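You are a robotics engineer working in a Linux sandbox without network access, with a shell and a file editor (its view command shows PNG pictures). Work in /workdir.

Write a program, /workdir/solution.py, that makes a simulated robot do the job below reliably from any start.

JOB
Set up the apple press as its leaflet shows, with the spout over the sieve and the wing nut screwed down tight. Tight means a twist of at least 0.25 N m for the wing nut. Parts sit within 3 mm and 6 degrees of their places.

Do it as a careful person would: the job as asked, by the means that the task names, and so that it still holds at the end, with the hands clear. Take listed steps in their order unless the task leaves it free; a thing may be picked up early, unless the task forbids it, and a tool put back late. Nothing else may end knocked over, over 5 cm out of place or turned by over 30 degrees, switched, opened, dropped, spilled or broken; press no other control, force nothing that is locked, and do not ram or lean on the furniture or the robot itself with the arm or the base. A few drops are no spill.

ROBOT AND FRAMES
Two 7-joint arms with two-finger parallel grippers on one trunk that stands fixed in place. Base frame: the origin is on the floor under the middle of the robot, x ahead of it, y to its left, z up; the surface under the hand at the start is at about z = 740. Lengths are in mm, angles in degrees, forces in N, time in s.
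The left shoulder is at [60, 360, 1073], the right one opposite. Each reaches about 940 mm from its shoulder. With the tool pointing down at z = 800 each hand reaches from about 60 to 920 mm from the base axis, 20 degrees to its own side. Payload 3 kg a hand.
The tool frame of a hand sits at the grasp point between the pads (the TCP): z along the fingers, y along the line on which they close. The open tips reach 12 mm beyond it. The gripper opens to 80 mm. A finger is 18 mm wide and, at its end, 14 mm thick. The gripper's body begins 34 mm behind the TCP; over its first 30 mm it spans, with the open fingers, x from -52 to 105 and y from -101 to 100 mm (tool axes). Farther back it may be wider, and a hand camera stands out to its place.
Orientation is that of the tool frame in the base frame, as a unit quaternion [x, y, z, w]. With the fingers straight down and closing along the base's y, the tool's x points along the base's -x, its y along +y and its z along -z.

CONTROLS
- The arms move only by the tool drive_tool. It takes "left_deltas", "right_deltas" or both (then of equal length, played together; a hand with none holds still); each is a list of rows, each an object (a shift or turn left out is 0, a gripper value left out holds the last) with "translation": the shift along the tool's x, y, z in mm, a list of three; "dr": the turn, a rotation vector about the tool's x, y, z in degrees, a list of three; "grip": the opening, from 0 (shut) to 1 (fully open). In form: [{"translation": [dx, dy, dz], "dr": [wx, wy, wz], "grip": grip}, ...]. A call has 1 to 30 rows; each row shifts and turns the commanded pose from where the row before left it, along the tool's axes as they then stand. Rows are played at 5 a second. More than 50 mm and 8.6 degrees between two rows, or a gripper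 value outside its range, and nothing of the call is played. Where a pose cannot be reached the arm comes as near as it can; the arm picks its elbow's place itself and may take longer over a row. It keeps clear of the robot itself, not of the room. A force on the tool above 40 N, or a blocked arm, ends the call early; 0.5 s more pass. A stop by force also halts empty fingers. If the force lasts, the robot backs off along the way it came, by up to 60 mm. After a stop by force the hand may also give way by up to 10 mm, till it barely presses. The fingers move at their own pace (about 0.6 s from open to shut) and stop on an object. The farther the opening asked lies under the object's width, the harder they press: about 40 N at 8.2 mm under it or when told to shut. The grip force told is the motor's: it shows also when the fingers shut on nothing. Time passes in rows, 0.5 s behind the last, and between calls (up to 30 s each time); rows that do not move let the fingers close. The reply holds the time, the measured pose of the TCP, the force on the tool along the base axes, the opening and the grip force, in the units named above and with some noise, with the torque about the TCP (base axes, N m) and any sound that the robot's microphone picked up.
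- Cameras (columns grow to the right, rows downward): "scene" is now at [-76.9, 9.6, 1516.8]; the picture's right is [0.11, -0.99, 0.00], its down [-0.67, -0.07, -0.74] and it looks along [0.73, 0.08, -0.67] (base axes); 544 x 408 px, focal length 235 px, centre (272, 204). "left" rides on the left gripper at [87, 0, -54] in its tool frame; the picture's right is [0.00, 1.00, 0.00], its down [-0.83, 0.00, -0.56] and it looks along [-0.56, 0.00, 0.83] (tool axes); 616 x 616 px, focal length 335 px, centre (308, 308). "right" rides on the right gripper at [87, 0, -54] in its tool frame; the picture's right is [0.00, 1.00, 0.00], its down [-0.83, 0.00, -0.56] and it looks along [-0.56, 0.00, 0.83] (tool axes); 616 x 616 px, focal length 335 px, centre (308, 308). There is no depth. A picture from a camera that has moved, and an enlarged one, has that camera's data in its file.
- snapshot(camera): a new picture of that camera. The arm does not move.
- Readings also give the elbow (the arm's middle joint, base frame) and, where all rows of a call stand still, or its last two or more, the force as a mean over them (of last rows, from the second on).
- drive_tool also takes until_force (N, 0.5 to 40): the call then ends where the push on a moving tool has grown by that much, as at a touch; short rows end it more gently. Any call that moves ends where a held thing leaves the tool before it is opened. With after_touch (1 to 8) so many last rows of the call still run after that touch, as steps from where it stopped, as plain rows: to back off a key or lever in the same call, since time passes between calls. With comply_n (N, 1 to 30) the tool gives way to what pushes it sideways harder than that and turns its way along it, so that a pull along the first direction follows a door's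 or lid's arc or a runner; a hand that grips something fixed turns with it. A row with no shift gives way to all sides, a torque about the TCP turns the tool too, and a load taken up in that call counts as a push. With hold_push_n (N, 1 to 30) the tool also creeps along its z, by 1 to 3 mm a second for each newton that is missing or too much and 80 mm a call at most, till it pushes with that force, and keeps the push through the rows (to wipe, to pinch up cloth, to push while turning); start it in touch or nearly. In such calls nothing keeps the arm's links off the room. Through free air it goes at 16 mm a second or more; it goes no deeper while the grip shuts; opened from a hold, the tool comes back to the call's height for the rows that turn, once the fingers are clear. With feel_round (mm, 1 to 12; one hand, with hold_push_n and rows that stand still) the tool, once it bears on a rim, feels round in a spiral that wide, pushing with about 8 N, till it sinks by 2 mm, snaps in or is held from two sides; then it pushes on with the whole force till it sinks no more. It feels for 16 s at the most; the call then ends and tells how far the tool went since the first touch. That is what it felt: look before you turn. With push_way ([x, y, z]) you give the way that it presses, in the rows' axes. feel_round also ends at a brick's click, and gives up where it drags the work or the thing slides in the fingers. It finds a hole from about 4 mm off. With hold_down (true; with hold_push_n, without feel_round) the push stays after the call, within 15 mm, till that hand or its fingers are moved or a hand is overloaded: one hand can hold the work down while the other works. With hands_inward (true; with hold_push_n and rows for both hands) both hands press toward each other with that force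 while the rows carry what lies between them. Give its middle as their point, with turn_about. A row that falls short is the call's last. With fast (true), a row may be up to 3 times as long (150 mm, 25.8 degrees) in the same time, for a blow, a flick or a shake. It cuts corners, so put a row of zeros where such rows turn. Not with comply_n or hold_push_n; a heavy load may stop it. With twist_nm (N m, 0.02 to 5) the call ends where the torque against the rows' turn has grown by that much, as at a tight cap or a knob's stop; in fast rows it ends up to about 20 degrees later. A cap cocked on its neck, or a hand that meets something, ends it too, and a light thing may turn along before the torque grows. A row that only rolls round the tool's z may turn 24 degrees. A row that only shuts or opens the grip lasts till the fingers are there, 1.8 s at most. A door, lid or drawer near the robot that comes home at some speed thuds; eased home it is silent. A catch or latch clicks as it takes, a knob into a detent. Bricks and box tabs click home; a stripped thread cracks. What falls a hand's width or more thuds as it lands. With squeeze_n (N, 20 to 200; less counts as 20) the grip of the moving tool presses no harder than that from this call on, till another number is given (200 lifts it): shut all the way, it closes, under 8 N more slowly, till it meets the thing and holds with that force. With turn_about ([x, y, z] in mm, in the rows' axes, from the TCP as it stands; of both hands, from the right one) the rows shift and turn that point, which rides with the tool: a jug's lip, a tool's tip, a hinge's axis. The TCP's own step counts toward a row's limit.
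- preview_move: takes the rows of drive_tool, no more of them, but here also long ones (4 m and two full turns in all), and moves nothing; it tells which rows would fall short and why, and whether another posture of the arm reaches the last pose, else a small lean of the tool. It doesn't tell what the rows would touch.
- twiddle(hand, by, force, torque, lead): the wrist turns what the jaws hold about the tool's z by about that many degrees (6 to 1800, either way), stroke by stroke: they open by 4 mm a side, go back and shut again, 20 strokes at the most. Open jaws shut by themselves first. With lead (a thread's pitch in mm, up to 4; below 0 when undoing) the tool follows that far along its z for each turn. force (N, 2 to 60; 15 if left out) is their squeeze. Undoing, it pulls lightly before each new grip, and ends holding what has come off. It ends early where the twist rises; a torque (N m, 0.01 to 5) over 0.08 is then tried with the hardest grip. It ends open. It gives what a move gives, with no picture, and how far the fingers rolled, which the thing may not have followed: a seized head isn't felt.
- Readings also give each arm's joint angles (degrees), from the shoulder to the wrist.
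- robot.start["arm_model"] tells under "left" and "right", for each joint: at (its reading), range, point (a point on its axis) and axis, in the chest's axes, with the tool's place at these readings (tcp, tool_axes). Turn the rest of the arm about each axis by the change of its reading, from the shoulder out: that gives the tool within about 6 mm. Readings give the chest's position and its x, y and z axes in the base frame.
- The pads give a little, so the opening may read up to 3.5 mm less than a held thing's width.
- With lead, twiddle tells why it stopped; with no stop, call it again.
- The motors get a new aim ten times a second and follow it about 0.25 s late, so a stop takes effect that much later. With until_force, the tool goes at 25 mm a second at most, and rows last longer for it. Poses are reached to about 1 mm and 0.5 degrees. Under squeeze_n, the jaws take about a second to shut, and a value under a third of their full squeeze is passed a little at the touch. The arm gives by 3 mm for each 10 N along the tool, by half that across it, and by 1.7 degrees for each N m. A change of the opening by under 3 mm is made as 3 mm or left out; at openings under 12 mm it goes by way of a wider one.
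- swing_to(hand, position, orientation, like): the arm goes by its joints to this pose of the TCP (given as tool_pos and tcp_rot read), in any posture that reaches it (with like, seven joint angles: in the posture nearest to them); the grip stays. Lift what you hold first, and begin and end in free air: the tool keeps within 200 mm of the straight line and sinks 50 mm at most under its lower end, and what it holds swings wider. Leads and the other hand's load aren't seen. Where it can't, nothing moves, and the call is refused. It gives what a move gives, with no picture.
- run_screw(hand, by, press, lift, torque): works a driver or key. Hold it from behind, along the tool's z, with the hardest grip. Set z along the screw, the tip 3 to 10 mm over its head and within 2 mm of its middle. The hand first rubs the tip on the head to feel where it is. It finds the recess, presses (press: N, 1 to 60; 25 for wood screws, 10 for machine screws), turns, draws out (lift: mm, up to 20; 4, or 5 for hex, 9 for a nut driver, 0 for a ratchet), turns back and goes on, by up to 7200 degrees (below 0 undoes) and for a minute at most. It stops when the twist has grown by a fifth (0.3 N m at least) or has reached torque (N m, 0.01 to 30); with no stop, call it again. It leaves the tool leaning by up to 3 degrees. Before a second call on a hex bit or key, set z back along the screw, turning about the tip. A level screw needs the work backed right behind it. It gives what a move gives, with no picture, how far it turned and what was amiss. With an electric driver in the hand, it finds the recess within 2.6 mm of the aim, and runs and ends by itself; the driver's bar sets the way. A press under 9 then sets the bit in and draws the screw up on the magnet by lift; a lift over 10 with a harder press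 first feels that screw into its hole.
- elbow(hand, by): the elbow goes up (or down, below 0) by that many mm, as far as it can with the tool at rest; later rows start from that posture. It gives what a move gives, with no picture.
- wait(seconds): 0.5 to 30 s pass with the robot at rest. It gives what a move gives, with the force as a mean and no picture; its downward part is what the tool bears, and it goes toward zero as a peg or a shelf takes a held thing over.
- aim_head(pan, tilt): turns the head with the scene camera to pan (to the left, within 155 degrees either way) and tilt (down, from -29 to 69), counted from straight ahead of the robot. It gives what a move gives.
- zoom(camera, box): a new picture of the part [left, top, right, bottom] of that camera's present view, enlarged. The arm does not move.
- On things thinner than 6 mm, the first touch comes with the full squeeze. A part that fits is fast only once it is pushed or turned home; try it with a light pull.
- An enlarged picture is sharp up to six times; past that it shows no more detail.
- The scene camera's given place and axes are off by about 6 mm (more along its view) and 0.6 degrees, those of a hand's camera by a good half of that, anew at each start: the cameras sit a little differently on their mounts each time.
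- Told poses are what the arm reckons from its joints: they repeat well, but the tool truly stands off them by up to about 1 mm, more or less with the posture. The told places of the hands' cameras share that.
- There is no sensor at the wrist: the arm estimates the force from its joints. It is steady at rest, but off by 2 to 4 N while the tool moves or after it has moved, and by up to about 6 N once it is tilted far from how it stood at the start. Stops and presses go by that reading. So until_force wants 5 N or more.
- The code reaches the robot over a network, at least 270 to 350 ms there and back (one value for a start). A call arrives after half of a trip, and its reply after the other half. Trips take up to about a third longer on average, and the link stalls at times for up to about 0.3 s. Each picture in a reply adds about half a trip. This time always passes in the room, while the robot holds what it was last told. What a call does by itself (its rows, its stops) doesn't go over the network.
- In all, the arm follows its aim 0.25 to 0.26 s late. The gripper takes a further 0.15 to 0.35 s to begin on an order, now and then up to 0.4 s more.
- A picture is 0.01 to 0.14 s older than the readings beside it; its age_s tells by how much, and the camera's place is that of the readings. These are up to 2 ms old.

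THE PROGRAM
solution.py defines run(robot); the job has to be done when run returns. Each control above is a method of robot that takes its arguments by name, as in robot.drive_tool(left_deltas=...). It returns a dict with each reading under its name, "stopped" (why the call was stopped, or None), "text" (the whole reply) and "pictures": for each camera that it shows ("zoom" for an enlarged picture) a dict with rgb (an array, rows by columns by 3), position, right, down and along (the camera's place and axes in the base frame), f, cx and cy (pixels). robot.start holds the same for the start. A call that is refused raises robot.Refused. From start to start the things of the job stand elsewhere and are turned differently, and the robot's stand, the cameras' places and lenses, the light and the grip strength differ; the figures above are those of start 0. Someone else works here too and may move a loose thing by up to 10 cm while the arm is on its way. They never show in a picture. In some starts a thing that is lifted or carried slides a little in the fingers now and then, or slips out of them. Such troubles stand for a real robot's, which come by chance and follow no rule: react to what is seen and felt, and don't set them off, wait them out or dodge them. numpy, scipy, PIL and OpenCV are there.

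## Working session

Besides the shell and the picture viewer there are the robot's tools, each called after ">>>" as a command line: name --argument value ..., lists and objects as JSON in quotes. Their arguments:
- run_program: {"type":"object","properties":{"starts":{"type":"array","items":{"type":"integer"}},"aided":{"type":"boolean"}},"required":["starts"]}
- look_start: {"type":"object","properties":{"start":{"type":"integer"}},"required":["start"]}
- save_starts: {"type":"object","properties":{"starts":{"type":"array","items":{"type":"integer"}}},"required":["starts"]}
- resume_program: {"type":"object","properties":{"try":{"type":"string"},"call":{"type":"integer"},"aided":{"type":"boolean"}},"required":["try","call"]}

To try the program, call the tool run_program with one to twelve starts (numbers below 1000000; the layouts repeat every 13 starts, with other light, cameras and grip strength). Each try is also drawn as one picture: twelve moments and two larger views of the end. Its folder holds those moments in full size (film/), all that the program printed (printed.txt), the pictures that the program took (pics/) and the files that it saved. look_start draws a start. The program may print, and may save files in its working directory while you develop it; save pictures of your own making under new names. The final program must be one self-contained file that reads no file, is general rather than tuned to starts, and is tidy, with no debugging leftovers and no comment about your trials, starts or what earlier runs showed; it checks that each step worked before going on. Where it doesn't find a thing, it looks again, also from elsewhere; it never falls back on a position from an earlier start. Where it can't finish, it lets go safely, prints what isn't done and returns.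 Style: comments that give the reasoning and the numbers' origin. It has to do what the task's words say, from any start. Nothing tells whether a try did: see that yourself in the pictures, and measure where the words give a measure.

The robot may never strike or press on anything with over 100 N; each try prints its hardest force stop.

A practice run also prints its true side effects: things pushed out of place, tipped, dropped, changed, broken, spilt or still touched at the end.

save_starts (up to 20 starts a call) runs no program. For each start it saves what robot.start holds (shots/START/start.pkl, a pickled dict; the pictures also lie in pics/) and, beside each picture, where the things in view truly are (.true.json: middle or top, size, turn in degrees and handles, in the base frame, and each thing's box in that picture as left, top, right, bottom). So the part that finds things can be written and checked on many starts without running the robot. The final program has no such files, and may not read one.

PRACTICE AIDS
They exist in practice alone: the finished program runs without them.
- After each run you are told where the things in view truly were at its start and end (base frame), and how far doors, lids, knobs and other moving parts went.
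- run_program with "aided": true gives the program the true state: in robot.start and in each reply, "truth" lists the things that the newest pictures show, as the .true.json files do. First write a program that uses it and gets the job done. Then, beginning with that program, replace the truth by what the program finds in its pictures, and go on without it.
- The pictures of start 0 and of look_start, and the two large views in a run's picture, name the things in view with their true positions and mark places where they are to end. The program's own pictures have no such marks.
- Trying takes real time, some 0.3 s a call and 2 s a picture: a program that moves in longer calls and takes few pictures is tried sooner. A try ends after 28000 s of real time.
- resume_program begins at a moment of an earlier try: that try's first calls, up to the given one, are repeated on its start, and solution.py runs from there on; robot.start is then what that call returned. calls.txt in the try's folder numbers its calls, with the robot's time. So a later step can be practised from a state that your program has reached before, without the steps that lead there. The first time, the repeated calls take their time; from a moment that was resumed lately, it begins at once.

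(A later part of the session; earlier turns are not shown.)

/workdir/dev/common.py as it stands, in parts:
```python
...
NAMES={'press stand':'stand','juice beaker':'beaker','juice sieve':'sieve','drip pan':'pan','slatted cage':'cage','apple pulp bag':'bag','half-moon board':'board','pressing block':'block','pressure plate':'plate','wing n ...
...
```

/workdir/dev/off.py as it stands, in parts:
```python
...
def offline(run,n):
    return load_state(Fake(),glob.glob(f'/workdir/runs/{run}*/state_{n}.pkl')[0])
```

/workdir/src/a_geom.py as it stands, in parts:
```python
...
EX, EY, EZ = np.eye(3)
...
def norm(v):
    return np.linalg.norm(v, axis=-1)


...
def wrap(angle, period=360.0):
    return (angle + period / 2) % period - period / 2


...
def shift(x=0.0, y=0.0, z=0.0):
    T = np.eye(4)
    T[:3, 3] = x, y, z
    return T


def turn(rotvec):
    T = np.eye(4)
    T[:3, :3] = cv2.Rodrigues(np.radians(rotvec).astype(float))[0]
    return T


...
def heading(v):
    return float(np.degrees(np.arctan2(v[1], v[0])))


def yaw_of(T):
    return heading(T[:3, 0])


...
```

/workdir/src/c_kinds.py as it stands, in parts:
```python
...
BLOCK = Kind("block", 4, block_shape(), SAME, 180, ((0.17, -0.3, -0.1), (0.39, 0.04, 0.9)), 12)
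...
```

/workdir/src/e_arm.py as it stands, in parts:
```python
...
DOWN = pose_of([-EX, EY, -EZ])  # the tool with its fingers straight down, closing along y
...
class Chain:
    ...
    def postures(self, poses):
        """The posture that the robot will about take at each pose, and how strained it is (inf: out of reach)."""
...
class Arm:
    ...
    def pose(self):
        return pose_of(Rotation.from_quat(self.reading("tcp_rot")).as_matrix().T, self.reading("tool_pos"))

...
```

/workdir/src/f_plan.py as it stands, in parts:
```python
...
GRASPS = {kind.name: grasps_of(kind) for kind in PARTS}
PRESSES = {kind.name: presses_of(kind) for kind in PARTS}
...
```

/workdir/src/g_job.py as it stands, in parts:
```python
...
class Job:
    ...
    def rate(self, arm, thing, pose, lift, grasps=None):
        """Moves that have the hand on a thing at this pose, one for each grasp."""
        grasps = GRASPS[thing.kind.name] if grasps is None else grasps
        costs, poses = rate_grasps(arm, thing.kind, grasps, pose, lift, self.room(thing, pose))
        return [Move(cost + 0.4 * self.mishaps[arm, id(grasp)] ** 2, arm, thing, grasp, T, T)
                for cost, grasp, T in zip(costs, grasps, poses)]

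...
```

```bash
cd /workdir; cat dev/x_log.py dev/x_run.py dev/mk.sh dev/build.py dev/lg.py dev/off.py dev/common.py dev/crop.py dev/mont.py; ls runs/021_start0 | head -50
```

```text
import re,pickle,time,os,traceback
np.set_printoptions(precision=2,suppress=True,linewidth=200)
LOG=open('log.txt','w'); NCALL=[0]; JOB=[None]; os.makedirs('fits',exist_ok=True)
def log(*a): print(*a,file=LOG,flush=True)
_call=Link.call
def call(self,control,**k):
    r=_call(self,control,**k); NCALL[0]+=1
    side='left' if ('left_deltas' in k or 'left' in (k.get('camera'),k.get('hand'))) else 'right'
    for p in r.get('pictures',{}).values(): p['_n']=NCALL[0]
    if control in('snapshot','zoom'): log(f"{NCALL[0]:4d} {control} {side} {k.get('box','')}"); return r
    o={a:b for a,b in k.items() if not a.endswith('deltas')}; R=self.readings
    log(f"{NCALL[0]:4d} t={R['clock']:.0f} {control[:5]} {side[0]} n={len(k.get(side+'_deltas',[]))} {o or ''} p={R[side+'_tool_pos']} F={R[side+'_wrist_force']} M={R[side+'_ft_torque']} o={R[side+'_opening']} g={R[side+'_grasp_force']} q7={R[side+'_joint angles'][6]}",'STOP '+r['stopped'][:70] if r.get('stopped') else '',['sound '+l for l in r['text'].split('\n') if re.search('sound|thud|heard|click|crack',l)] or '')
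    return r
Link.call=call
ALLK={k.name:k for k in (STAND,)+PARTS}
_fit=fit
def fit(shape,T,views,spread,others=(),frame=None,**k):
    X,share=_fit(shape,T,views,spread,others,frame,**k)
    name=[n for n,kk in ALLK.items() if kk.shape is shape]; name=name[0].split()[-1] if name else 'x'
    if len(views)==1:
        F=SAME if frame is None else frame; d=difference(X,T); d=np.r_[d[:3]@F[:3,:3],d[3:]@F[:3,:3]]
        log(f"     fit {name} share={share:.2f} d={d} at={X[:3,3]} yaw={yaw_of(X):.1f} tilt={tilt_of(X):.1f}")
        v=views[0]; im=np.clip(v.rgb-25,0,255).astype(np.uint8).copy()
        P,n,w,dr=outline(shape,X,v,others)
        for p,ww in zip(v.project(P),w): cv2.circle(im,tuple((p*16).astype(int)),12,(0,255,255) if ww==1 else (255,0,255),-1,cv2.LINE_AA,4)
        tag=f'fits/{NCALL[0]:04d}_{name}'; tag+='b' if os.path.exists(tag+'.jpg') else ''
        if NCALL[0]>43:
            cv2.imwrite(tag+'.jpg',im[::-1,::-1,::-1])
            pickle.dump(dict(pose=v.pose,f=v.f,centre=v.centre,free=np.packbits(v.free),X=X,T=T,frame=frame,share=share,others=[([n for n,kk in ALLK.items() if kk.shape is sh][0],P) for sh,P in others],pic=getattr(v,'pic',None)),open(tag+'.pkl','wb'))
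    return X,share
def save_state(job):
    st=dict(things=[(t.kind.name,t.pose,t.placed) for t in job.things],top=job.top,clutter=job.clutter,
        arms=[(a.mount,a.offset,a.stand,job.things.index(a.held) if a.held else None,a.grasp and tuple(a.grasp),a.grip) for a in job.arms],
        start=job.link.robot.start if False else START[0],readings={k:v for k,v in job.link.readings.items() if k not in('pictures','truth')},n=NCALL[0])
    pickle.dump(st,open(f'state_{NCALL[0]}.pkl','wb')); log('STATE',NCALL[0])
START=[None]
class Shim:
    def __init__(s,robot,start): s._r=robot; s.start=start
    def __getattr__(s,n): return getattr(s._r,n)
def load_state(robot,path):
    st=pickle.load(open(path,'rb')); START[0]=st['start']; NCALL[0]=st['n']
    job=Job(Shim(robot,st['start'])); job.link.readings.update(st['readings']); job.link.readings.update({k:v for k,v in robot.start.items() if k!='pictures'})
    for n,T,p in st['things']:
        job.things.append(Thing(ALLK[n],T)); job.things[-1].placed=p
    job.stand=job.things[0]; job.top,job.clutter=st['top'],st['clutter']
    for a,(m,o,s,h,g,gr) in zip(job.arms,st['arms']):
        a.mount,a.offset,a.stand,a.grip=m,o,s,gr; a.held=None if h is None else job.things[h]; a.grasp=g and Grasp(*g)
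    return job
def wrap_method(name,before=None):
    f=getattr(Job,name)
    def g(self,*a,**k):
        if START[0] is None:
            START[0]=dict(self.link.robot.start); START[0]['pictures']={c:{**p,'rgb':np.zeros(p['rgb'].shape[:2]+(0,),np.uint8)} for c,p in START[0]['pictures'].items()}
        if before: before(self,*a,**k)
        try: return f(self,*a,**k)
        except Trouble as e:
            if not hasattr(e,'seen'): e.seen=1; log('TROUBLE',name,e)
            raise
    setattr(Job,name,g)
def gidx(m):
    for L in (GRASPS,PRESSES):
        for i,g in enumerate(L[m.thing.kind.name]):
            if g is m.grasp: return i
def lm(tag): return lambda s,m,*a,**k: log(f"== {tag} {m.thing.kind.name} {m.arm.side} g{gidx(m)} cost={m.cost:.1f} from {m.source[:3,3]} yaw {yaw_of(m.source):.0f} to {m.goal[:3,3]} yaw {yaw_of(m.goal):.0f} cpu={time.process_time():.0f}")
wrap_method('advance',lambda s,*a: save_state(s))
wrap_method('take',lm('take')); wrap_method('drag',lm('drag'))
wrap_method('put',lambda s,arm,goal,*a: (save_state(s),log('== put',goal[:3,3],round(yaw_of(goal),1))))
wrap_method('survey'); wrap_method('search',lambda s,t,*a: log('== search',t.kind.name))
_calibrate=calibrate
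def calibrate(*a):
    r=_calibrate(*a); log('calib',difference(r[0],CAMERA),r[1][:3,3],yaw_of(r[1]),r[2]); return r

_drive=Arm.drive
def drive(self,poses,*a,**k):
    r=_drive(self,poses,*a,**k)
    if len(poses) and not r: log('     err',difference(self.pose,poses[-1]).round(1))
    return r
Arm.drive=drive

NPIC={}
_vi=View.__init__
def vi(self,picture,*a,**k):
    _vi(self,picture,*a,**k); self.pic=picture.get('_n')
View.__init__=vi
wrap_method('screw',lambda s: (save_state(s),log('== screw')))
wrap_method('recover'); wrap_method('let_go'); wrap_method('lay_down',lambda s,*a: log('== lay_down'))
RESUME=None
_run=run
def run(robot):
    try:
        if RESUME:
            job=load_state(robot,RESUME); done=sum(t.placed for t in job.things)-1
            for step in STEPS:
                for place in step.places:
                    done-=1
                    if done<0: job.persist(job.advance,step,place)
            job.persist(job.screw); job.withdraw()
        else: _run(robot)
    except Exception:
        log(traceback.format_exc()); print(traceback.format_exc()[-300:])
    log('== end cpu',round(time.process_time()))
#!/bin/bash
# mk.sh tail [run call]
cd /workdir; cp dev/$1.py /tmp/tail.py
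if [ -n "$2" ]; then f=$(ls /workdir/runs/$2*/state_$3.pkl); sed -i "s#^RESUME=None#RESUME='$f'#" /tmp/tail.py; fi
python3 dev/build.py dev/x_log.py /tmp/tail.py && python3 -m pyflakes solution.py 2>/dev/null | grep -v redefinition; python3 -c "import ast;ast.parse(open('solution.py').read())"
import sys,glob
def source(names=None):
    fs=sorted(glob.glob('/workdir/src/*.py'))
    if names: fs=[f for f in fs if f.split('/')[-1][0] in names]
    return ''.join(open(f).read() for f in fs)
if __name__=='__main__':
    s=source()
    for t in sys.argv[1:]: s+='\n'+open(t).read()
    open('/workdir/solution.py','w').write(s.rstrip()+'\n')
import sys,re,glob
# usage: lg.py folder [from] [to] [level]   level 0: events only, 1: + fits and stops, 2: all
d=glob.glob(f'/workdir/runs/{sys.argv[1]}*/log.txt')
a,b,lv=([int(x) for x in sys.argv[2:]]+[0,99999,0][len(sys.argv)-2:])
for f in sorted(d):
    n=0; print('#',f.split('/')[-2])
    for l in open(f):
        m=re.match(r' *(\d+) ',l)
        if m: n=int(m[1])
        if not a<=n<=b: continue
        l=l.rstrip()
        if re.match(r'(stand|drip|cage|pulp|half|block|pressure|wing|sieve|beaker|STATE)',l): continue
        if m:
            if 'snapshot' in l or 'zoom' in l: continue
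            if lv<2 and not (lv==1 and ('STOP' in l or 'sound' in l)): continue
            if lv<3: l=re.sub(r'M=\[[^]]*\] | q7=\S+| g=\S+','',l)
            l=re.sub(r'STOP stopped in row (\d+) \(\w+ hand\):(.{0,22}).*? *(\{|$)',r'STOP\1\2 \3',l).replace("{'until_force': 7.0}",'u').replace('drive ','')
        elif l.startswith('     err'):
            if lv<2: continue
        elif l.startswith('     fit'):
            if lv<1 and float(re.search(r'share=(\S+)',l)[1])>0.55: continue
            if n<44: continue
            l=f'{n:4d}'+l[4:]
        elif l.startswith(('==','TROUBLE','!!')): l=f'{n} '+l
        print(re.sub(r'  +',' ',l).replace(', ',',')[:230])
exec(open('/workdir/dev/common.py').read())
import os
os.makedirs('/tmp/off',exist_ok=True); os.chdir('/tmp/off')
exec(open('/workdir/dev/x_log.py').read())
class Fake: start={}
def offline(run,n):
    return load_state(Fake(),glob.glob(f'/workdir/runs/{run}*/state_{n}.pkl')[0])
import sys; sys.path.insert(0,'/workdir/dev')
from build import source
exec(compile(source(),'src','exec'))
import pickle,glob,json,time
from PIL import Image
np.set_printoptions(precision=2,suppress=True,linewidth=170)
def tile(L,out='/tmp/m.png',cols=3,size=None):
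    if size: L=[cv2.resize(np.ascontiguousarray(i),(size,size*i.shape[0]//i.shape[1]),interpolation=cv2.INTER_AREA) for i in L]
    cols=min(cols,len(L)); h=max(i.shape[0] for i in L); w=max(i.shape[1] for i in L)
    W=np.zeros((h*((len(L)+cols-1)//cols),w*cols,3),np.uint8)
    for k,i in enumerate(L): W[h*(k//cols):h*(k//cols)+i.shape[0],w*(k%cols):w*(k%cols)+i.shape[1]]=i
    Image.fromarray(W).save(out)
def toolpose(r,h): return pose_of(Rotation.from_quat(r[h+'_tcp_rot']).as_matrix().T,r[h+'_tool_pos'])
NAMES={'press stand':'stand','juice beaker':'beaker','juice sieve':'sieve','drip pan':'pan','slatted cage':'cage','apple pulp bag':'bag','half-moon board':'board','pressing block':'block','pressure plate':'plate','wing nut':'nut'}
def true_poses(truth):
    out=[]
    for t in truth:
        n=NAMES.get(t['name']); 
        if not n: continue
        x,y,_=t['centre']; yaw=t['yaw']; z=t['foot_top_z'][0]
        T={'stand':flat_pose(x,y,z,yaw+90)@shift(30),'pan':flat_pose(x,y,z,yaw-90)@shift(-10.5),'bag':flat_pose(x,y,z,yaw)@shift(0,-27),'board':flat_pose(x,y,z,yaw)@shift(0,-27.3),
           'nut':flat_pose(x,y,z+15,yaw-180)@turn(-90*EX)@shift(0,0,-20)}.get(n,flat_pose(x,y,z,yaw))
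        out.append((n,T))
    return out
SURVEYS=sorted(glob.glob('/workdir/runs/01[12]_start*/survey.pkl'))
def draw(view,things,rgb,scale=1):
    im=cv2.resize(np.ascontiguousarray(rgb),None,fx=scale,fy=scale,interpolation=cv2.INTER_CUBIC)
    for sh,T in things:
        P,n,w,d=outline(sh,T,view,[t for t in things if t[1] is not T])
        for p,ww in zip((view.project(P)+.5)*scale-.5,w): cv2.circle(im,tuple((p*16).astype(int)),14,(0,255,255) if ww==1 else (255,0,255),-1,cv2.LINE_AA,4)
    return im[::-1,::-1]
def told_tool(p): return pose_of([p['right'],p['down'],p['along']],p['position'])@inv(CAMERA)
KINDS=dict(stand=STAND,pan=PAN,cage=CAGE,bag=BAG,board=BOARD,block=BLOCK,plate=PLATE,nut=NUT,sieve=SIEVE,beaker=BEAKER)
def perr(kind,T,tp):
    d=min((difference(T,X) for n,X in tp if KINDS[n] is kind),key=lambda d:norm(d[:3])); 
    return np.r_[d[:2],wrap(d[5],kind.period) if kind.period else 0]
import sys,cv2,numpy as np
from PIL import Image
# crop.py size file...  : crops each overlay to its marks
size=int(sys.argv[1]); out=[]
for f in sys.argv[2:]:
    im=np.array(Image.open(f)).astype(int); m=((im[...,1]>200)&(im[...,2]>200)&(im[...,0]<110))|((im[...,0]>200)&(im[...,2]>200)&(im[...,1]<90))
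    p=np.argwhere(m)
    if len(p)<3: p=np.array([[0,0],[615,615]])
    lo,hi=np.percentile(p,0.5,0),np.percentile(p,99.5,0); c=(lo+hi)/2; h=min((hi-lo).max()/2+25,308); c=np.clip(c,h,616-h)
    a=np.array(Image.open(f).crop((c[1]-h,c[0]-h,c[1]+h,c[0]+h)).resize((size,size),Image.BICUBIC)); cv2.putText(a,f.split('/')[-1][:-4],(3,14),0,.5,(255,255,0)); out.append(a)
cols=min(len(out),1600//size); out+=[np.zeros_like(out[0])]*(-len(out)%cols)
Image.fromarray(np.vstack([np.hstack(out[k:k+cols]) for k in range(0,len(out),cols)])).save('/tmp/m.png')
import sys
from PIL import Image, ImageDraw
def mont(files,out,cols=3,size=None,rot=0):
    ims=[Image.open(f).convert('RGB').rotate(rot) for f in files]
    if size: ims=[i.resize((size,int(size*i.height/i.width)),Image.LANCZOS) for i in ims]
    w=max(i.width for i in ims);h=max(i.height for i in ims)
    W=Image.new('RGB',(w*min(cols,len(ims)),h*((len(ims)+cols-1)//cols)))
    for k,i in enumerate(ims):
        ImageDraw.Draw(i).text((3,3),files[k].split('/')[-1],fill=(255,255,0))
        W.paste(i,(w*(k%cols),h*(k//cols)))
    W.save(out)
if __name__=='__main__':
    cols,size,rot=map(int,sys.argv[1:4])
    mont(sys.argv[4:],'/tmp/m.png',cols,size or None,rot)
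calls.txt
film
film.png
fits
log.txt
pics
printed.txt
solution.py
state_104.pkl
state_114.pkl
state_122.pkl
state_132.pkl
state_140.pkl
state_149.pkl
state_156.pkl
state_165.pkl
state_173.pkl
state_182.pkl
state_189.pkl
state_198.pkl
state_206.pkl
state_216.pkl
state_224.pkl
state_234.pkl
state_242.pkl
state_251.pkl
state_256.pkl
state_263.pkl
state_270.pkl
state_279.pkl
state_48.pkl
state_56.pkl
state_65.pkl
state_73.pkl
state_82.pkl
state_89.pkl
state_97.pkl
```

```bash
cd /workdir; python3 dev/lg.py 021_start0 240 300 2 | head -90; cat runs/021_start0/printed.txt | head -30
```

```text
# 021_start0
 240 t=606 l n=1 p=[505.1,-56.1,757.1] F=[4.7,1.8,1.6] o=19.2
 241 fit block share=1.00 d=[ 0.44 0.2 -0.22 -0.02 0.54 -0.16] at=[505.26 -28.67 740.17] yaw=89.4 tilt=0.6
 241 fit block share=1.00 d=[ 0.44 0.2 -0.22 -0.02 0.54 -0.16] at=[505.26 -28.67 740.17] yaw=89.4 tilt=0.6
 242 t=608 l n=3 p=[505.0,-55.7,797.2] F=[4.1,1.4,-1.1] o=19.2
 err [-0.1 0.4 0.1 0. -0. 0.2]
242 == put [687.76 3.88 927.16] 1.3
 243 t=613 l n=21 p=[658.8,1.2,1052.7] F=[1.3,0.4,0.6] o=19.2
 err [-1.7 -2.1 0.6 0.4 -0.1 -0.2]
 244 fit block share=0.98 d=[-0.05 -0.01 0.01 0.01 -0.01 0.03] at=[ 685.54 1.9 1036.19] yaw=1.0 tilt=0.4
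 244 fit block share=0.98 d=[-0.05 -0.01 0.01 0.01 -0.01 0.03] at=[ 685.54 1.9 1036.19] yaw=1.0 tilt=0.4
 245 t=619 l n=5 u p=[660.9,3.4,952.7] F=[1.1,3.0,0.1] o=19.2
 err [ 0.3 0.1 0.5 -0.1 -0.1 -0.3]
 246 fit block share=1.00 d=[ 0.06 -0. -0.07 0.02 0.17 -0.02] at=[687.74 4.01 935.78] yaw=1.1 tilt=0.3
 246 fit block share=1.00 d=[ 0.06 -0. -0.07 0.02 0.17 -0.02] at=[687.74 4.01 935.78] yaw=1.1 tilt=0.3
 247 t=621 l n=2 p=[660.7,3.6,951.5] F=[1.0,3.1,-1.2] o=19.2
 err [ 0.1 0.3 -0.7 -0.1 -0.2 0.3]
 248 t=622 l n=1 u p=[661.3,3.2,944.5] F=[0.2,2.1,4.1] o=19.2
 err [ 0.7 -0.1 2.8 -0.2 -0.2 -0.1]
 249 t=623 l n=2 p=[660.8,2.9,942.4] F=[1.8,1.0,0.7] o=29.2
 250 t=629 l n=3 u p=[660.5,2.8,1050.1] F=[2.1,1.5,-4.0] o=29.2
 err [-0.3 -0.1 -0.3 0. 0. -0. ]
 251 fit block share=1.00 d=[ 0.33 -0.48 0.63 0.13 -0.27 0.05] at=[688.09 3.41 927.8 ] yaw=1.3 tilt=0.3
251 == drag block right g23 cost=2.6 from [ 921.07 -164.03 740.02] yaw -73 to [ 813.81 -188.43 740.02] yaw -73 cpu=46
 252 t=640 l n=26 p=[449.2,398.9,1112.3] F=[3.7,-0.5,-0.7] o=29.2
 err [-0.8 -1.1 2.3 0.2 0.1 -0.1]
 253 t=647 r n=27 p=[918.5,-164.1,866.1] F=[0.5,0.0,-0.6] o=0.0
 err [-0.5 0. -0.6 0.3 0.3 -0. ]
 254 fit block share=0.75 d=[-0.2 0.36 -0. 0. 0. 0.06] at=[ 920.87 -163.67 740.02] yaw=-72.9 tilt=0.0
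 255 t=652 r n=3 u p=[919.2,-163.6,780.9] F=[1.7,-0.1,-0.7] o=0.0
 err [ 0.4 0.1 0.2 -0.2 -0.1 -0.2]
 256 t=653 r n=1 u p=[919.2,-163.9,774.7] F=[-0.4,-0.8,5.2] o=0.0
 err [ 0.4 -0.2 4. -0. -0.3 -0.1]
256 TROUBLE drag the fingers did not meet a block
256 == drag block right g71 cost=2.6 from [ 920.87 -163.67 740.02] yaw 107 to [ 813.62 -188.12 740.02] yaw 107 cpu=51
 257 t=660 r n=6 p=[919.0,-163.8,862.8] F=[1.8,0.3,-0.5] o=0.0
 err [ 0.2 -0.1 -3.9 -0.1 -0.1 0.2]
 258 fit block share=0.90 d=[-1.15 0.04 -0. -0. -0. 0. ] at=[ 921.22 -163.63 740.02] yaw=107.1 tilt=0.0
 259 t=665 r n=3 u p=[918.3,-163.7,780.3] F=[1.0,-0.7,-1.8] o=0.0
 err [-0.9 -0. -0.4 -0.1 -0.1 0.2]
 260 t=667 r n=1 u p=[919.2,-163.6,775.1] F=[0.9,1.1,0.7] o=0.0 STOP1 the force on the tool 
 261 t=670 r n=14 {'hold_push_n': 6,'push_way': [-0.6875621114597018,0.006360613386281791,0.7260977106990676]} p=[813.7,-188.3,775.0] F=[3.5,0.2,8.3] o=0.0
 err [ 1.7 -0.2 -0.1 0.3 -0.4 -0. ]
 262 t=672 r n=6 p=[812.3,-187.9,860.7] F=[1.0,-0.2,0.1] o=0.0
 err [-1.4 0.4 -4.3 -0.2 -0. -0.1]
 263 fit block share=0.82 d=[-0.4 -0.03 -0.01 0. -0. -1.13] at=[ 816.57 -188.11 740.01] yaw=106.0 tilt=0.0
263 == take block right g22 cost=1.2 from [ 816.57 -188.11 740.01] yaw -74 to [709.97 28.27 947.1 ] yaw -89 cpu=52
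 264 t=678 r n=16 p=[824.1,-213.6,846.9] F=[-1.4,-1.0,-0.7] o=28.9
 err [ 0.2 0.3 0. -0.2 -0. 0.3]
 265 fit block share=0.97 d=[-0.06 0.41 0.01 -0. -0. 0.08] at=[ 816.51 -187.7 740.02] yaw=-74.0 tilt=0.0
 266 t=683 r n=3 u p=[823.5,-213.1,760.4] F=[-0.8,0.7,0.3] o=28.9
 err [-0.4 0.3 -0.5 -0.3 0. 0.2]
 267 t=684 r n=1 u p=[823.9,-213.8,757.3] F=[-0.5,0.6,0.4] o=28.9
 err [-0. -0.4 0.4 0.2 0.1 -0.2]
 268 t=686 r n=1 p=[823.9,-213.8,757.2] F=[-0.5,0.6,0.2] o=19.2
 269 fit block share=0.96 d=[ 0.21 -0.11 -0.19 -0.05 0.45 0.42] at=[ 816.5 -187.92 740.27] yaw=-74.4 tilt=0.5
 269 fit block share=0.96 d=[ 2.87 -0.13 -1.49 -0.04 0.33 0.41] at=[ 816.42 -187.55 740.18] yaw=-74.4 tilt=0.4
 270 t=688 r n=3 p=[823.8,-213.9,797.1] F=[-1.0,1.5,-1.5] o=19.2
 err [-0.1 -0.1 -0.1 -0.1 -0.1 0.1]
270 == put [709.97 28.27 947.1 ] -88.7
 271 t=691 r n=13 p=[711.5,1.4,1052.9] F=[0.1,0.9,-1.5] o=19.2
 err [ 1. 0.1 1. 0.1 0.3 -0.1]
 272 fit block share=0.96 d=[ 0.36 -0.02 -0.14 -0.06 0.13 0.06] at=[ 711.11 27.78 1036.22] yaw=-88.8 tilt=0.3
 272 fit block share=0.68 d=[ 0.39 0.22 -0.96 0.02 2.42 -0.51] at=[ 710.71 33.93 1022.24] yaw=-88.3 tilt=14.3
 273 t=696 r n=4 u p=[710.8,1.0,972.0] F=[0.8,-0.8,-1.6] o=19.2
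 err [ 0.3 -0.6 0.2 0.1 -0.1 -0.1]
 274 fit block share=0.96 d=[ 0.06 0.02 -0.06 -0.06 0. -0.04] at=[710.16 27.55 955.64] yaw=-88.7 tilt=0.1
 274 fit block share=0.56 d=[ 3.05 -0.75 -1.76 0.4 1. 0.23] at=[710.98 29.22 941.38] yaw=-89.3 tilt=13.0
 275 t=698 r n=2 p=[710.5,1.9,972.1] F=[1.0,-0.8,-1.7] o=19.2
 err [ 0. 0.2 0.3 0.1 -0.1 0. ]
 276 t=699 r n=1 u p=[710.8,2.1,964.0] F=[0.6,0.8,3.9] o=19.2
 err [ 0.3 0.4 2.7 0.1 -0.3 -0.1]
 277 t=701 r n=2 p=[710.8,2.1,964.1] F=[1.1,1.3,-0.3] o=29.2
 278 t=706 r n=2 u p=[710.2,2.0,1049.3] F=[0.2,0.7,-0.7] o=29.2
 err [-0.6 -0.1 -2.8 -0. -0. 0. ]
 279 fit block share=0.97 d=[ 0.14 0.37 0.41 -0.25 0.14 0.07] at=[710.11 28.64 947.51] yaw=-88.6 tilt=0.3
279 TROUBLE advance no hand can take a block
279 TROUBLE advance no hand can take a block
279 TROUBLE advance no hand can take a block
279 TROUBLE advance no hand can take a block
279 TROUBLE advance no hand can take a block
279 TROUBLE advance no hand can take a block
279 TROUBLE advance no hand can take a block
279 TROUBLE advance no hand can take a block
279 TROUBLE advance no hand can take a block
279 TROUBLE advance no hand can take a block
279 TROUBLE advance no hand can take a block
279 TROUBLE advance no hand can take a block
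 280 t=719 l n=4 p=[450.0,400.0,1109.8] F=[3.1,0.7,0.9] o=29.2
 err [ 0. 0. -0.2 0.2 0.1 -0.1]
Trying again: the fingers did not meet a block.
Trying again: no hand can take a block.
Trying again: no hand can take a block.
Trying again: no hand can take a block.
Trying again: no hand can take a block.
Trying again: no hand can take a block.
Trying again: no hand can take a block.
Trying again: no hand can take a block.
Trying again: no hand can take a block.
Trying again: no hand can take a block.
Trying again: no hand can take a block.
Trying again: no hand can take a block.
Trying again: no hand can take a block.
Giving up: twelve tries were not enough. Not done: placing a block, placing a pressure plate, placing a wing nut, tightening the nut.
```

View /workdir/start0/pics/000_scene.png

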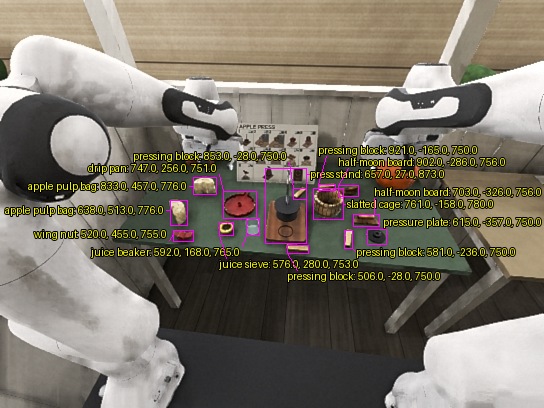

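```bash
cd /workdir; python3 dev/lg.py 021_start1 44 56 3 | head -40; grep -n "left the tool" runs/021_start5/log.txt | cut -c1-300; grep -B8 -A3 "left the tool" runs/021_start5/log.txt | cut -c1-220;  grep -A12 "== search" runs/021_start5/log.txt | grep -E "fit|take"| cut -c1-200; ls shots | tr '\n' ' '
```

```text
# 021_start1
calib [ 0.51 -3.08 -4.56 -0.04 0.13 -0.11] [609.75 86.7 740.14] -6.1451896796647025 0.8672532879174945
 44 fit bag share=0.67 d=[-0.35 -0.51 0. 0. -0. -0.51] at=[605.5 544.84 740. ] yaw=-41.6 tilt=0.0
 44 fit bag share=0.06 d=[ 0.23 1.28 0. -0. 0. -0.77] at=[423.91 678.25 740. ] yaw=-66.2 tilt=0.0
 44 fit sieve share=0.30 d=[-0.97 -0.43 -0. -0. -0. 0. ] at=[1046.13 696.37 740. ] yaw=0.0 tilt=0.0
 44 fit sieve share=0.26 d=[-0.03 0.2 0. 0. 0. -0. ] at=[1034.77 705.5 740. ] yaw=-0.0 tilt=0.0
 44 fit sieve share=0.29 d=[ 0.18 -0.57 -0. 0. -0. -0. ] at=[1045.78 705.73 740. ] yaw=-0.0 tilt=0.0
 44 fit sieve share=0.37 d=[-0.61 0.83 -0. -0. -0. 0. ] at=[1051.39 683.33 740. ] yaw=0.0 tilt=0.0
44 == take beaker left g1 cost=0.2 from [793.9 202. 740.02] yaw 120 to [507.54 97.71 758.14] yaw 129 cpu=15
 45 t=109 l n=18 p=[792.5,203.5,876.0] F=[1.0,0.0,-1.2] M=[-0.07,0.1,0.02] o=66.1 g=0.0 q7=-53.8
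 err [-1. 0.8 -0.6 -0.1 0.1 0.1]
 46 fit beaker share=0.87 d=[ 0.32 -0.09 -0. -0. -0. -0. ] at=[794.22 201.92 740.02] yaw=120.0 tilt=0.0
 47 t=113 l n=3 u p=[794.1,202.0,790.2] F=[0.5,-0.1,0.4] M=[-0.04,0.05,-0.07] o=66.1 g=0.0 q7=-54.8
 err [ 0.3 -0.6 -0.4 -0.2 0.1 0.1]
 48 t=114 l n=1 u p=[793.9,203.3,786.9] F=[0.0,0.6,0.4] M=[-0.05,0.03,-0.1] o=66.1 g=0.1 q7=-54.9
 err [ 0.1 0.7 0.3 -0.1 0.1 0.1]
 49 t=116 l n=1 p=[794.1,202.7,786.7] F=[0.0,0.1,0.6] M=[0.06,-0.02,-0.03] o=54.3 g=26.1 q7=-54.6
 50 fit beaker share=0.80 d=[-0.82 0.48 0.7 -0.17 -0.58 0.18] at=[794.92 201.15 739.64] yaw=119.8 tilt=0.5
 50 fit beaker share=0.80 d=[-0.82 0.48 0.7 -0.17 -0.58 0.18] at=[794.92 201.15 739.64] yaw=119.8 tilt=0.5
 51 t=118 l n=3 p=[793.9,203.3,827.1] F=[2.1,0.5,-0.6] M=[-0.02,0.21,-0.09] o=54.3 g=26.1 q7=-54.0
 err [-0.2 0.6 0.4 0. 0. -0. ]
51 == put [507.54 97.71 758.14] 128.9
 52 t=124 l n=23 p=[506.8,99.0,967.8] F=[1.3,0.6,-0.4] M=[-0.09,0.19,-0.03] o=0.0 g=14.3 q7=-31.5 STOP21 the held thing left t 
52 TROUBLE put the left hand was stopped on its way: stopped in row 21 (left hand): the held thing left the tool; the commanded pose is now the measured one
52 == search beaker
 53 t=126 l n=8 p=[433.5,141.2,1059.1] F=[1.2,-1.0,1.8] M=[0.06,0.08,0.02] o=0.0 g=14.5 q7=-4.5
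 err [-0.6 -0.2 0.3 0.1 -0.2 -0.3]
 55 t=133 l n=26 p=[472.1,120.4,1046.3] F=[-0.1,1.1,-1.5] M=[-0.14,-0.07,-0.13] o=0.0 g=14.9 q7=-165.6
 err [ 1.1 0.5 -0.8 -0.2 -0.1 0.4]
 56 fit beaker share=0.12 d=[-1.47 1.33 -0. -0. -0. -0. ] at=[751.63 66.73 740. ] yaw=-0.0 tilt=0.0
 56 fit beaker share=0.00 d=[0. 0. 0. 0. 0. 0.] at=[ 625.4 -556.3 740. ] yaw=0.0 tilt=0.0
 56 fit beaker share=0.00 d=[0. 0. 0. 0. 0. 0.] at=[ 627.9 -561.5 740. ] yaw=0.0 tilt=0.0
 56 fit beaker share=0.10 d=[ 0.63 3.88 -0. 0. -0. 0. ] at=[ 611.43 -537.42 740. ] yaw=0.0 tilt=0.0
 56 fit beaker share=0.00 d=[0. 0. 0. 0. 0. 0.] at=[ 611.5 -544.8 740. ] yaw=0.0 tilt=0.0
510: 233 t=588 drive r n=16  p=[761.9, -227.7, 910.5] F=[-0.5, -0.5, 1.4] M=[-0.1, -0.15, -0.01] o=0.0 g=15.8 q7=-68.5 STOP stopped in row 7 (right hand): the held thing left the tool; the comma ['sound heard: thud']
511:TROUBLE put the right hand was stopped on its way: stopped in row 7 (right hand): the held thing left the tool; the commanded pose is now the measured one
 230 t=584 drive r n=1  p=[819.5, -416.4, 756.6] F=[0.0, -0.3, 0.9] M=[-0.22, -0.19, 0.0] o=19.5 g=23.2 q7=-80.7  
 231 snapshot right 
     fit block share=0.96 d=[-0.42 -0.32  0.16 -0.02  0.07  0.24] at=[ 833.09 -386.11  739.81] yaw=-114.3 tilt=0.2
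     fit block share=0.72 d=[ 1.26  0.59 -0.86 -0.42  0.81  1.85] at=[ 834.48 -380.62  725.03] yaw=-115.4 tilt=15.8
 232 t=586 drive r n=3  p=[819.7, -415.4, 796.7] F=[-0.6, -0.2, 0.1] M=[-0.21, -0.22, -0.05] o=19.5 g=23.1 q7=-81.0  
     err [ 0.2  1.   0.1 -0.1  0.1  0. ]
STATE 232
== put [699.39  34.6  947.16] -105.2
 233 t=588 drive r n=16  p=[761.9, -227.7, 910.5] F=[-0.5, -0.5, 1.4] M=[-0.1, -0.15, -0.01] o=0.0 g=15.8 q7=-68.5 STOP stopped in row 7 (right hand): the held thing left the tool; the comma ['sound heard: thud']
TROUBLE put the right hand was stopped on its way: stopped in row 7 (right hand): the held thing left the tool; the commanded pose is now the measured one
== search block
 234 t=592 drive r n=12  p=[679.1, -243.5, 1058.8] F=[0.3, 0.8, -0.2] M=[-0.16, -0.19, 0.1] o=0.0 g=15.7 q7=-0.4  
     err [-0.1 -0.2  0.  -0.3 -0.  -0.1]
     fit block share=0.42 d=[-0.16 -1.26 -0.   -0.    0.    1.16] at=[1091.74  -83.76  740.  ] yaw=93.0 tilt=0.0
     fit block share=0.45 d=[ 0.41 -0.16 -0.    0.    0.   -0.88] at=[1124.81 -128.36  740.  ] yaw=9.9 tilt=0.0
     fit block share=0.31 d=[ 0.13  0.29  0.   -0.   -0.   -0.85] at=[1116.13  -79.81  740.  ] yaw=77.1 tilt=0.0
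     fit block share=0.62 d=[ 0.24 -0.22  0.   -0.    0.   -0.07] at=[1077.54   -2.82  740.  ] yaw=89.9 tilt=0.0
== take block right g22 cost=0.5 from [ 793.68 -247.94  740.01] yaw -113 to [699.39  34.6  947.16] yaw -105 cpu=42
0 1 10 11 12 13 14 15 16 17 18 19 2 20 21 22 23 24 25 26 3 32 39 4 5 52 6 7 8 9 
```

```bash
cd /workdir; cat > /tmp/t.py <<'E'
exec(open('/workdir/dev/common.py').read())
for s in range(13):
    f=glob.glob(f'/workdir/shots/{s}/pics/*scene*.true.json')+glob.glob(f'/workdir/shots/{s}/*scene*.true.json')
    t=json.load(open(f[0])); t=t if isinstance(t,list) else t.get('things',t)
    out=[]
    for x in t:
        n=NAMES.get(x['name'],x['name']); c=np.array(x['centre'])
        d=[(norm(c[:2]-sh),heading(c[:2]-sh)) for sh in ((60,360),(60,-360))]; d,h=min(d)
        if d>770 or n=='stand': out.append(f"{n}({c[0]:.0f},{c[1]:.0f}) d{d:.0f} r{wrap(x['yaw']-h):.0f}")
    print(s,len(t),' '.join(out))
print(t[1])
E
python3 /tmp/t.py
```

```text
0 15 stand(657,27) d684 r-60 bag(833,457) d779 r-85 board(902,-286) d845 r110 block(853,-28) d860 r-55 block(921,-165) d883 r94
1 16 stand(580,90) d586 r-69 cage(839,-210) d793 r-50 bag(803,570) d772 r-136 board(797,91) d785 r6 press leaflet(1000,121) d970 r-74
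2 15 stand(594,8) d640 r-59
3 15 stand(625,120) d614 r113 cage(783,-52) d786 r-116 bag(923,422) d865 r-102 board(836,156) d802 r44 block(853,-183) d813 r-57
4 15 stand(655,90) d653 r-66 bag(896,482) d845 r175 board(828,-296) d771 r-82 block(815,38) d821 r-60
5 15 stand(648,49) d665 r-77 cage(879,-17) d888 r146 board(903,-246) d851 r-62 block(833,-386) d773 r-112 nut(880,436) d824 r59
6 15 stand(595,104) d593 r-62 bag(958,343) d898 r3 block(790,81) d781 r-3
7 16 stand(606,54) d626 r-62 block(823,34) d830 r29 press leaflet(1003,-35) d997 r-111
8 15 stand(619,42) d643 r-61 pan(836,259) d783 r85 cage(850,-63) d844 r-94 bag(871,443) d815 r103 board(877,-289) d820 r121
9 15 stand(594,63) d611 r-67 board(842,-261) d788 r27
10 16 stand(577,53) d601 r-55 press leaflet(1007,-11) d1009 r-111
11 16 stand(666,90) d663 r-66 bag(860,468) d807 r155 press leaflet(984,102) d959 r-69
12 16 stand(641,-30) d668 r64 board(867,-362) d807 r79 press leaflet(1001,-58) d988 r-108
{'name': 'juice beaker', 'centre': [517.0, 218.0, 765.0], 'size': [56.0, 56.0, 50.0], 'yaw': 31.0, 'tilt': 0, 'foot_top_z': [740.0, 790.0], 'box': [176, 235, 195, 256]}
```

```bash
cd /workdir; ls runs/021_start1/pics | sed -n 15,30p | tr '\n' ' '; ls runs/021_start1/film | tr '\n' ' '; cat > /tmp/t.py <<'E'
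exec(open('/workdir/dev/off.py').read())
job=offline('021_start0',279)
arm=job.arms[1]
for z in (15,25,55,70):
  out=[]
  for lean in (0,15,25,35,45,55,65,75):
    ds=np.arange(700,1000,2.)
    P=np.array([shift(*(arm.shoulder*(1,1,0)+d*np.array([np.cos(.3),np.sin(.3),0])+(740+z)*EZ))@turn(17*EZ)@turn(-lean*EY)@DOWN for d in ds])
    q,s=arm.chain.postures(P); ok=np.isfinite(s); k=np.where(ok)[0].max()
    out.append(f"{lean}:{ds[k]:.0f}(q4 {q[k,3]:.0f} q6 {q[k,5]:.0f})")
  print(z,*out)
print(arm.chain.low,arm.chain.high)
E
python3 /tmp/t.py; python3 dev/mont.py 3 520 180 $(ls runs/021_start1/pics/*left.png | sed -n 7,9p)
```

```text
016_right.json 016_right.png 019_right.json 019_right.png 022_right.json 022_right.png 024_right.json 024_right.png 028_zoom.json 028_zoom.png 032_zoom.json 032_zoom.png 036_zoom.json 036_zoom.png 039_zoom.json 039_zoom.png 00_0s.png 01_32s.png 02_62s.png 03_109s.png 04_140s.png 05_183s.png 06_233s.png 07_296s.png 08_372s.png 09_519s.png 10_646s.png 11_783s.png Traceback (most recent call last):
  File "/tmp/t.py", line 9, in <module>
    q,s=arm.chain.postures(P); ok=np.isfinite(s); k=np.where(ok)[0].max()
                                                    ~~~~~~~~~~~~~~~~~~~^^
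    return umr_maximum(a, axis, None, out, keepdims, initial, where)
ValueError: zero-size array to reduction operation maximum which has no identity
```

View /tmp/m.png

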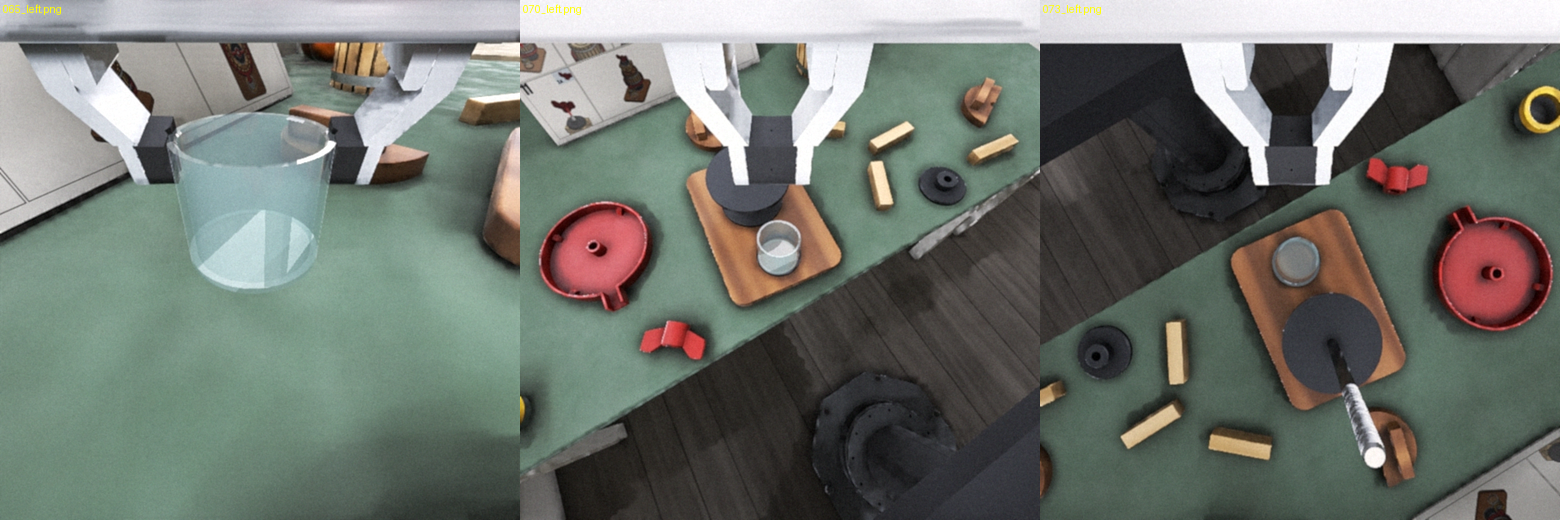

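```bash
cd /workdir; cat > /tmp/t.py <<'E'
exec(open('/workdir/dev/off.py').read())
job=offline('021_start0',279)
arm=job.arms[1]
for z in (15,25,55,70):
  out=[]
  for lean in (0,15,25,35,45,55,65,75):
    ds=np.arange(700,1000,2.)
    P=np.array([shift(*(arm.shoulder*(1,1,0)+d*np.array([np.cos(.3),np.sin(.3),0])+(740+z)*EZ))@turn(17*EZ)@turn(-lean*EY)@DOWN for d in ds])
    q,s=arm.chain.postures(P); ok=np.isfinite(s)
    if not ok.any(): continue
    k=np.where(ok)[0].max()
    out.append(f"{lean}:{ds[k]:.0f}(q4 {q[k,3]:.0f} q6 {q[k,5]:.0f})")
  print(z,*out)
print(arm.chain.low,arm.chain.high, arm.chain.points, arm.chain.tool[:3,3])
th=[t for t in job.things if t.kind is BLOCK and not t.placed][0]; print(th.pose[:3,3],yaw_of(th.pose))
for arm in job.arms:
  for name,G in (('grasp',GRASPS['block']),('press',PRESSES['block'])):
    for bare in (0,1):
      keep=job.things
      if bare: job.things=[t for t in keep if not t.placed or t is job.stand]
      m=job.rate(arm,th,th.pose,90,G); job.things=keep
      print(arm.side,name,bare,np.isfinite([x.cost for x in m]).sum(),min(x.cost for x in m))
E
python3 /tmp/t.py
```

```text
15 0:796(q4 37 q6 64) 15:842(q4 35 q6 48) 25:864(q4 37 q6 35) 35:880(q4 36 q6 23) 45:886(q4 37 q6 9) 55:884(q4 36 q6 -3) 65:866(q4 43 q6 -20)
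25 0:798(q4 36 q6 66) 15:844(q4 35 q6 49) 25:868(q4 33 q6 37) 35:882(q4 37 q6 23) 45:890(q4 36 q6 11) 55:888(q4 36 q6 -3) 65:872(q4 42 q6 -19)
55 0:802(q4 35 q6 68) 15:848(q4 37 q6 50) 25:874(q4 33 q6 40) 35:890(q4 36 q6 26) 45:900(q4 34 q6 14) 55:900(q4 33 q6 1) 65:888(q4 38 q6 -14)
70 0:804(q4 33 q6 70) 15:850(q4 37 q6 51) 25:876(q4 35 q6 40) 35:894(q4 35 q6 28) 45:904(q4 34 q6 15) 55:904(q4 35 q6 1) 65:896(q4 34 q6 -11)
[-164.  -99. -164.    6. -164.  -33. -209.] [164.  99. 164. 174. 164. 179. 119.] [[  59.8 -360.  1073. ]
 [  59.8 -360.  1073. ]
 [  24.3 -362.9 1387. ]
 [ 105.5 -351.6 1396.3]
 [ 486.  -299.7 1313.8]
 [ 486.  -299.7 1313.8]
 [ 573.2 -287.9 1206.8]] [ 573.2 -287.9 1106.8]
[852.4  -28.24 740.06] 147.31039777082395
left grasp 0 0 inf
left grasp 1 0 inf
left press 0 0 inf
left press 1 0 inf
right grasp 0 0 inf
right grasp 1 0 inf
right press 0 0 inf
right press 1 2 3.041600977926633
```

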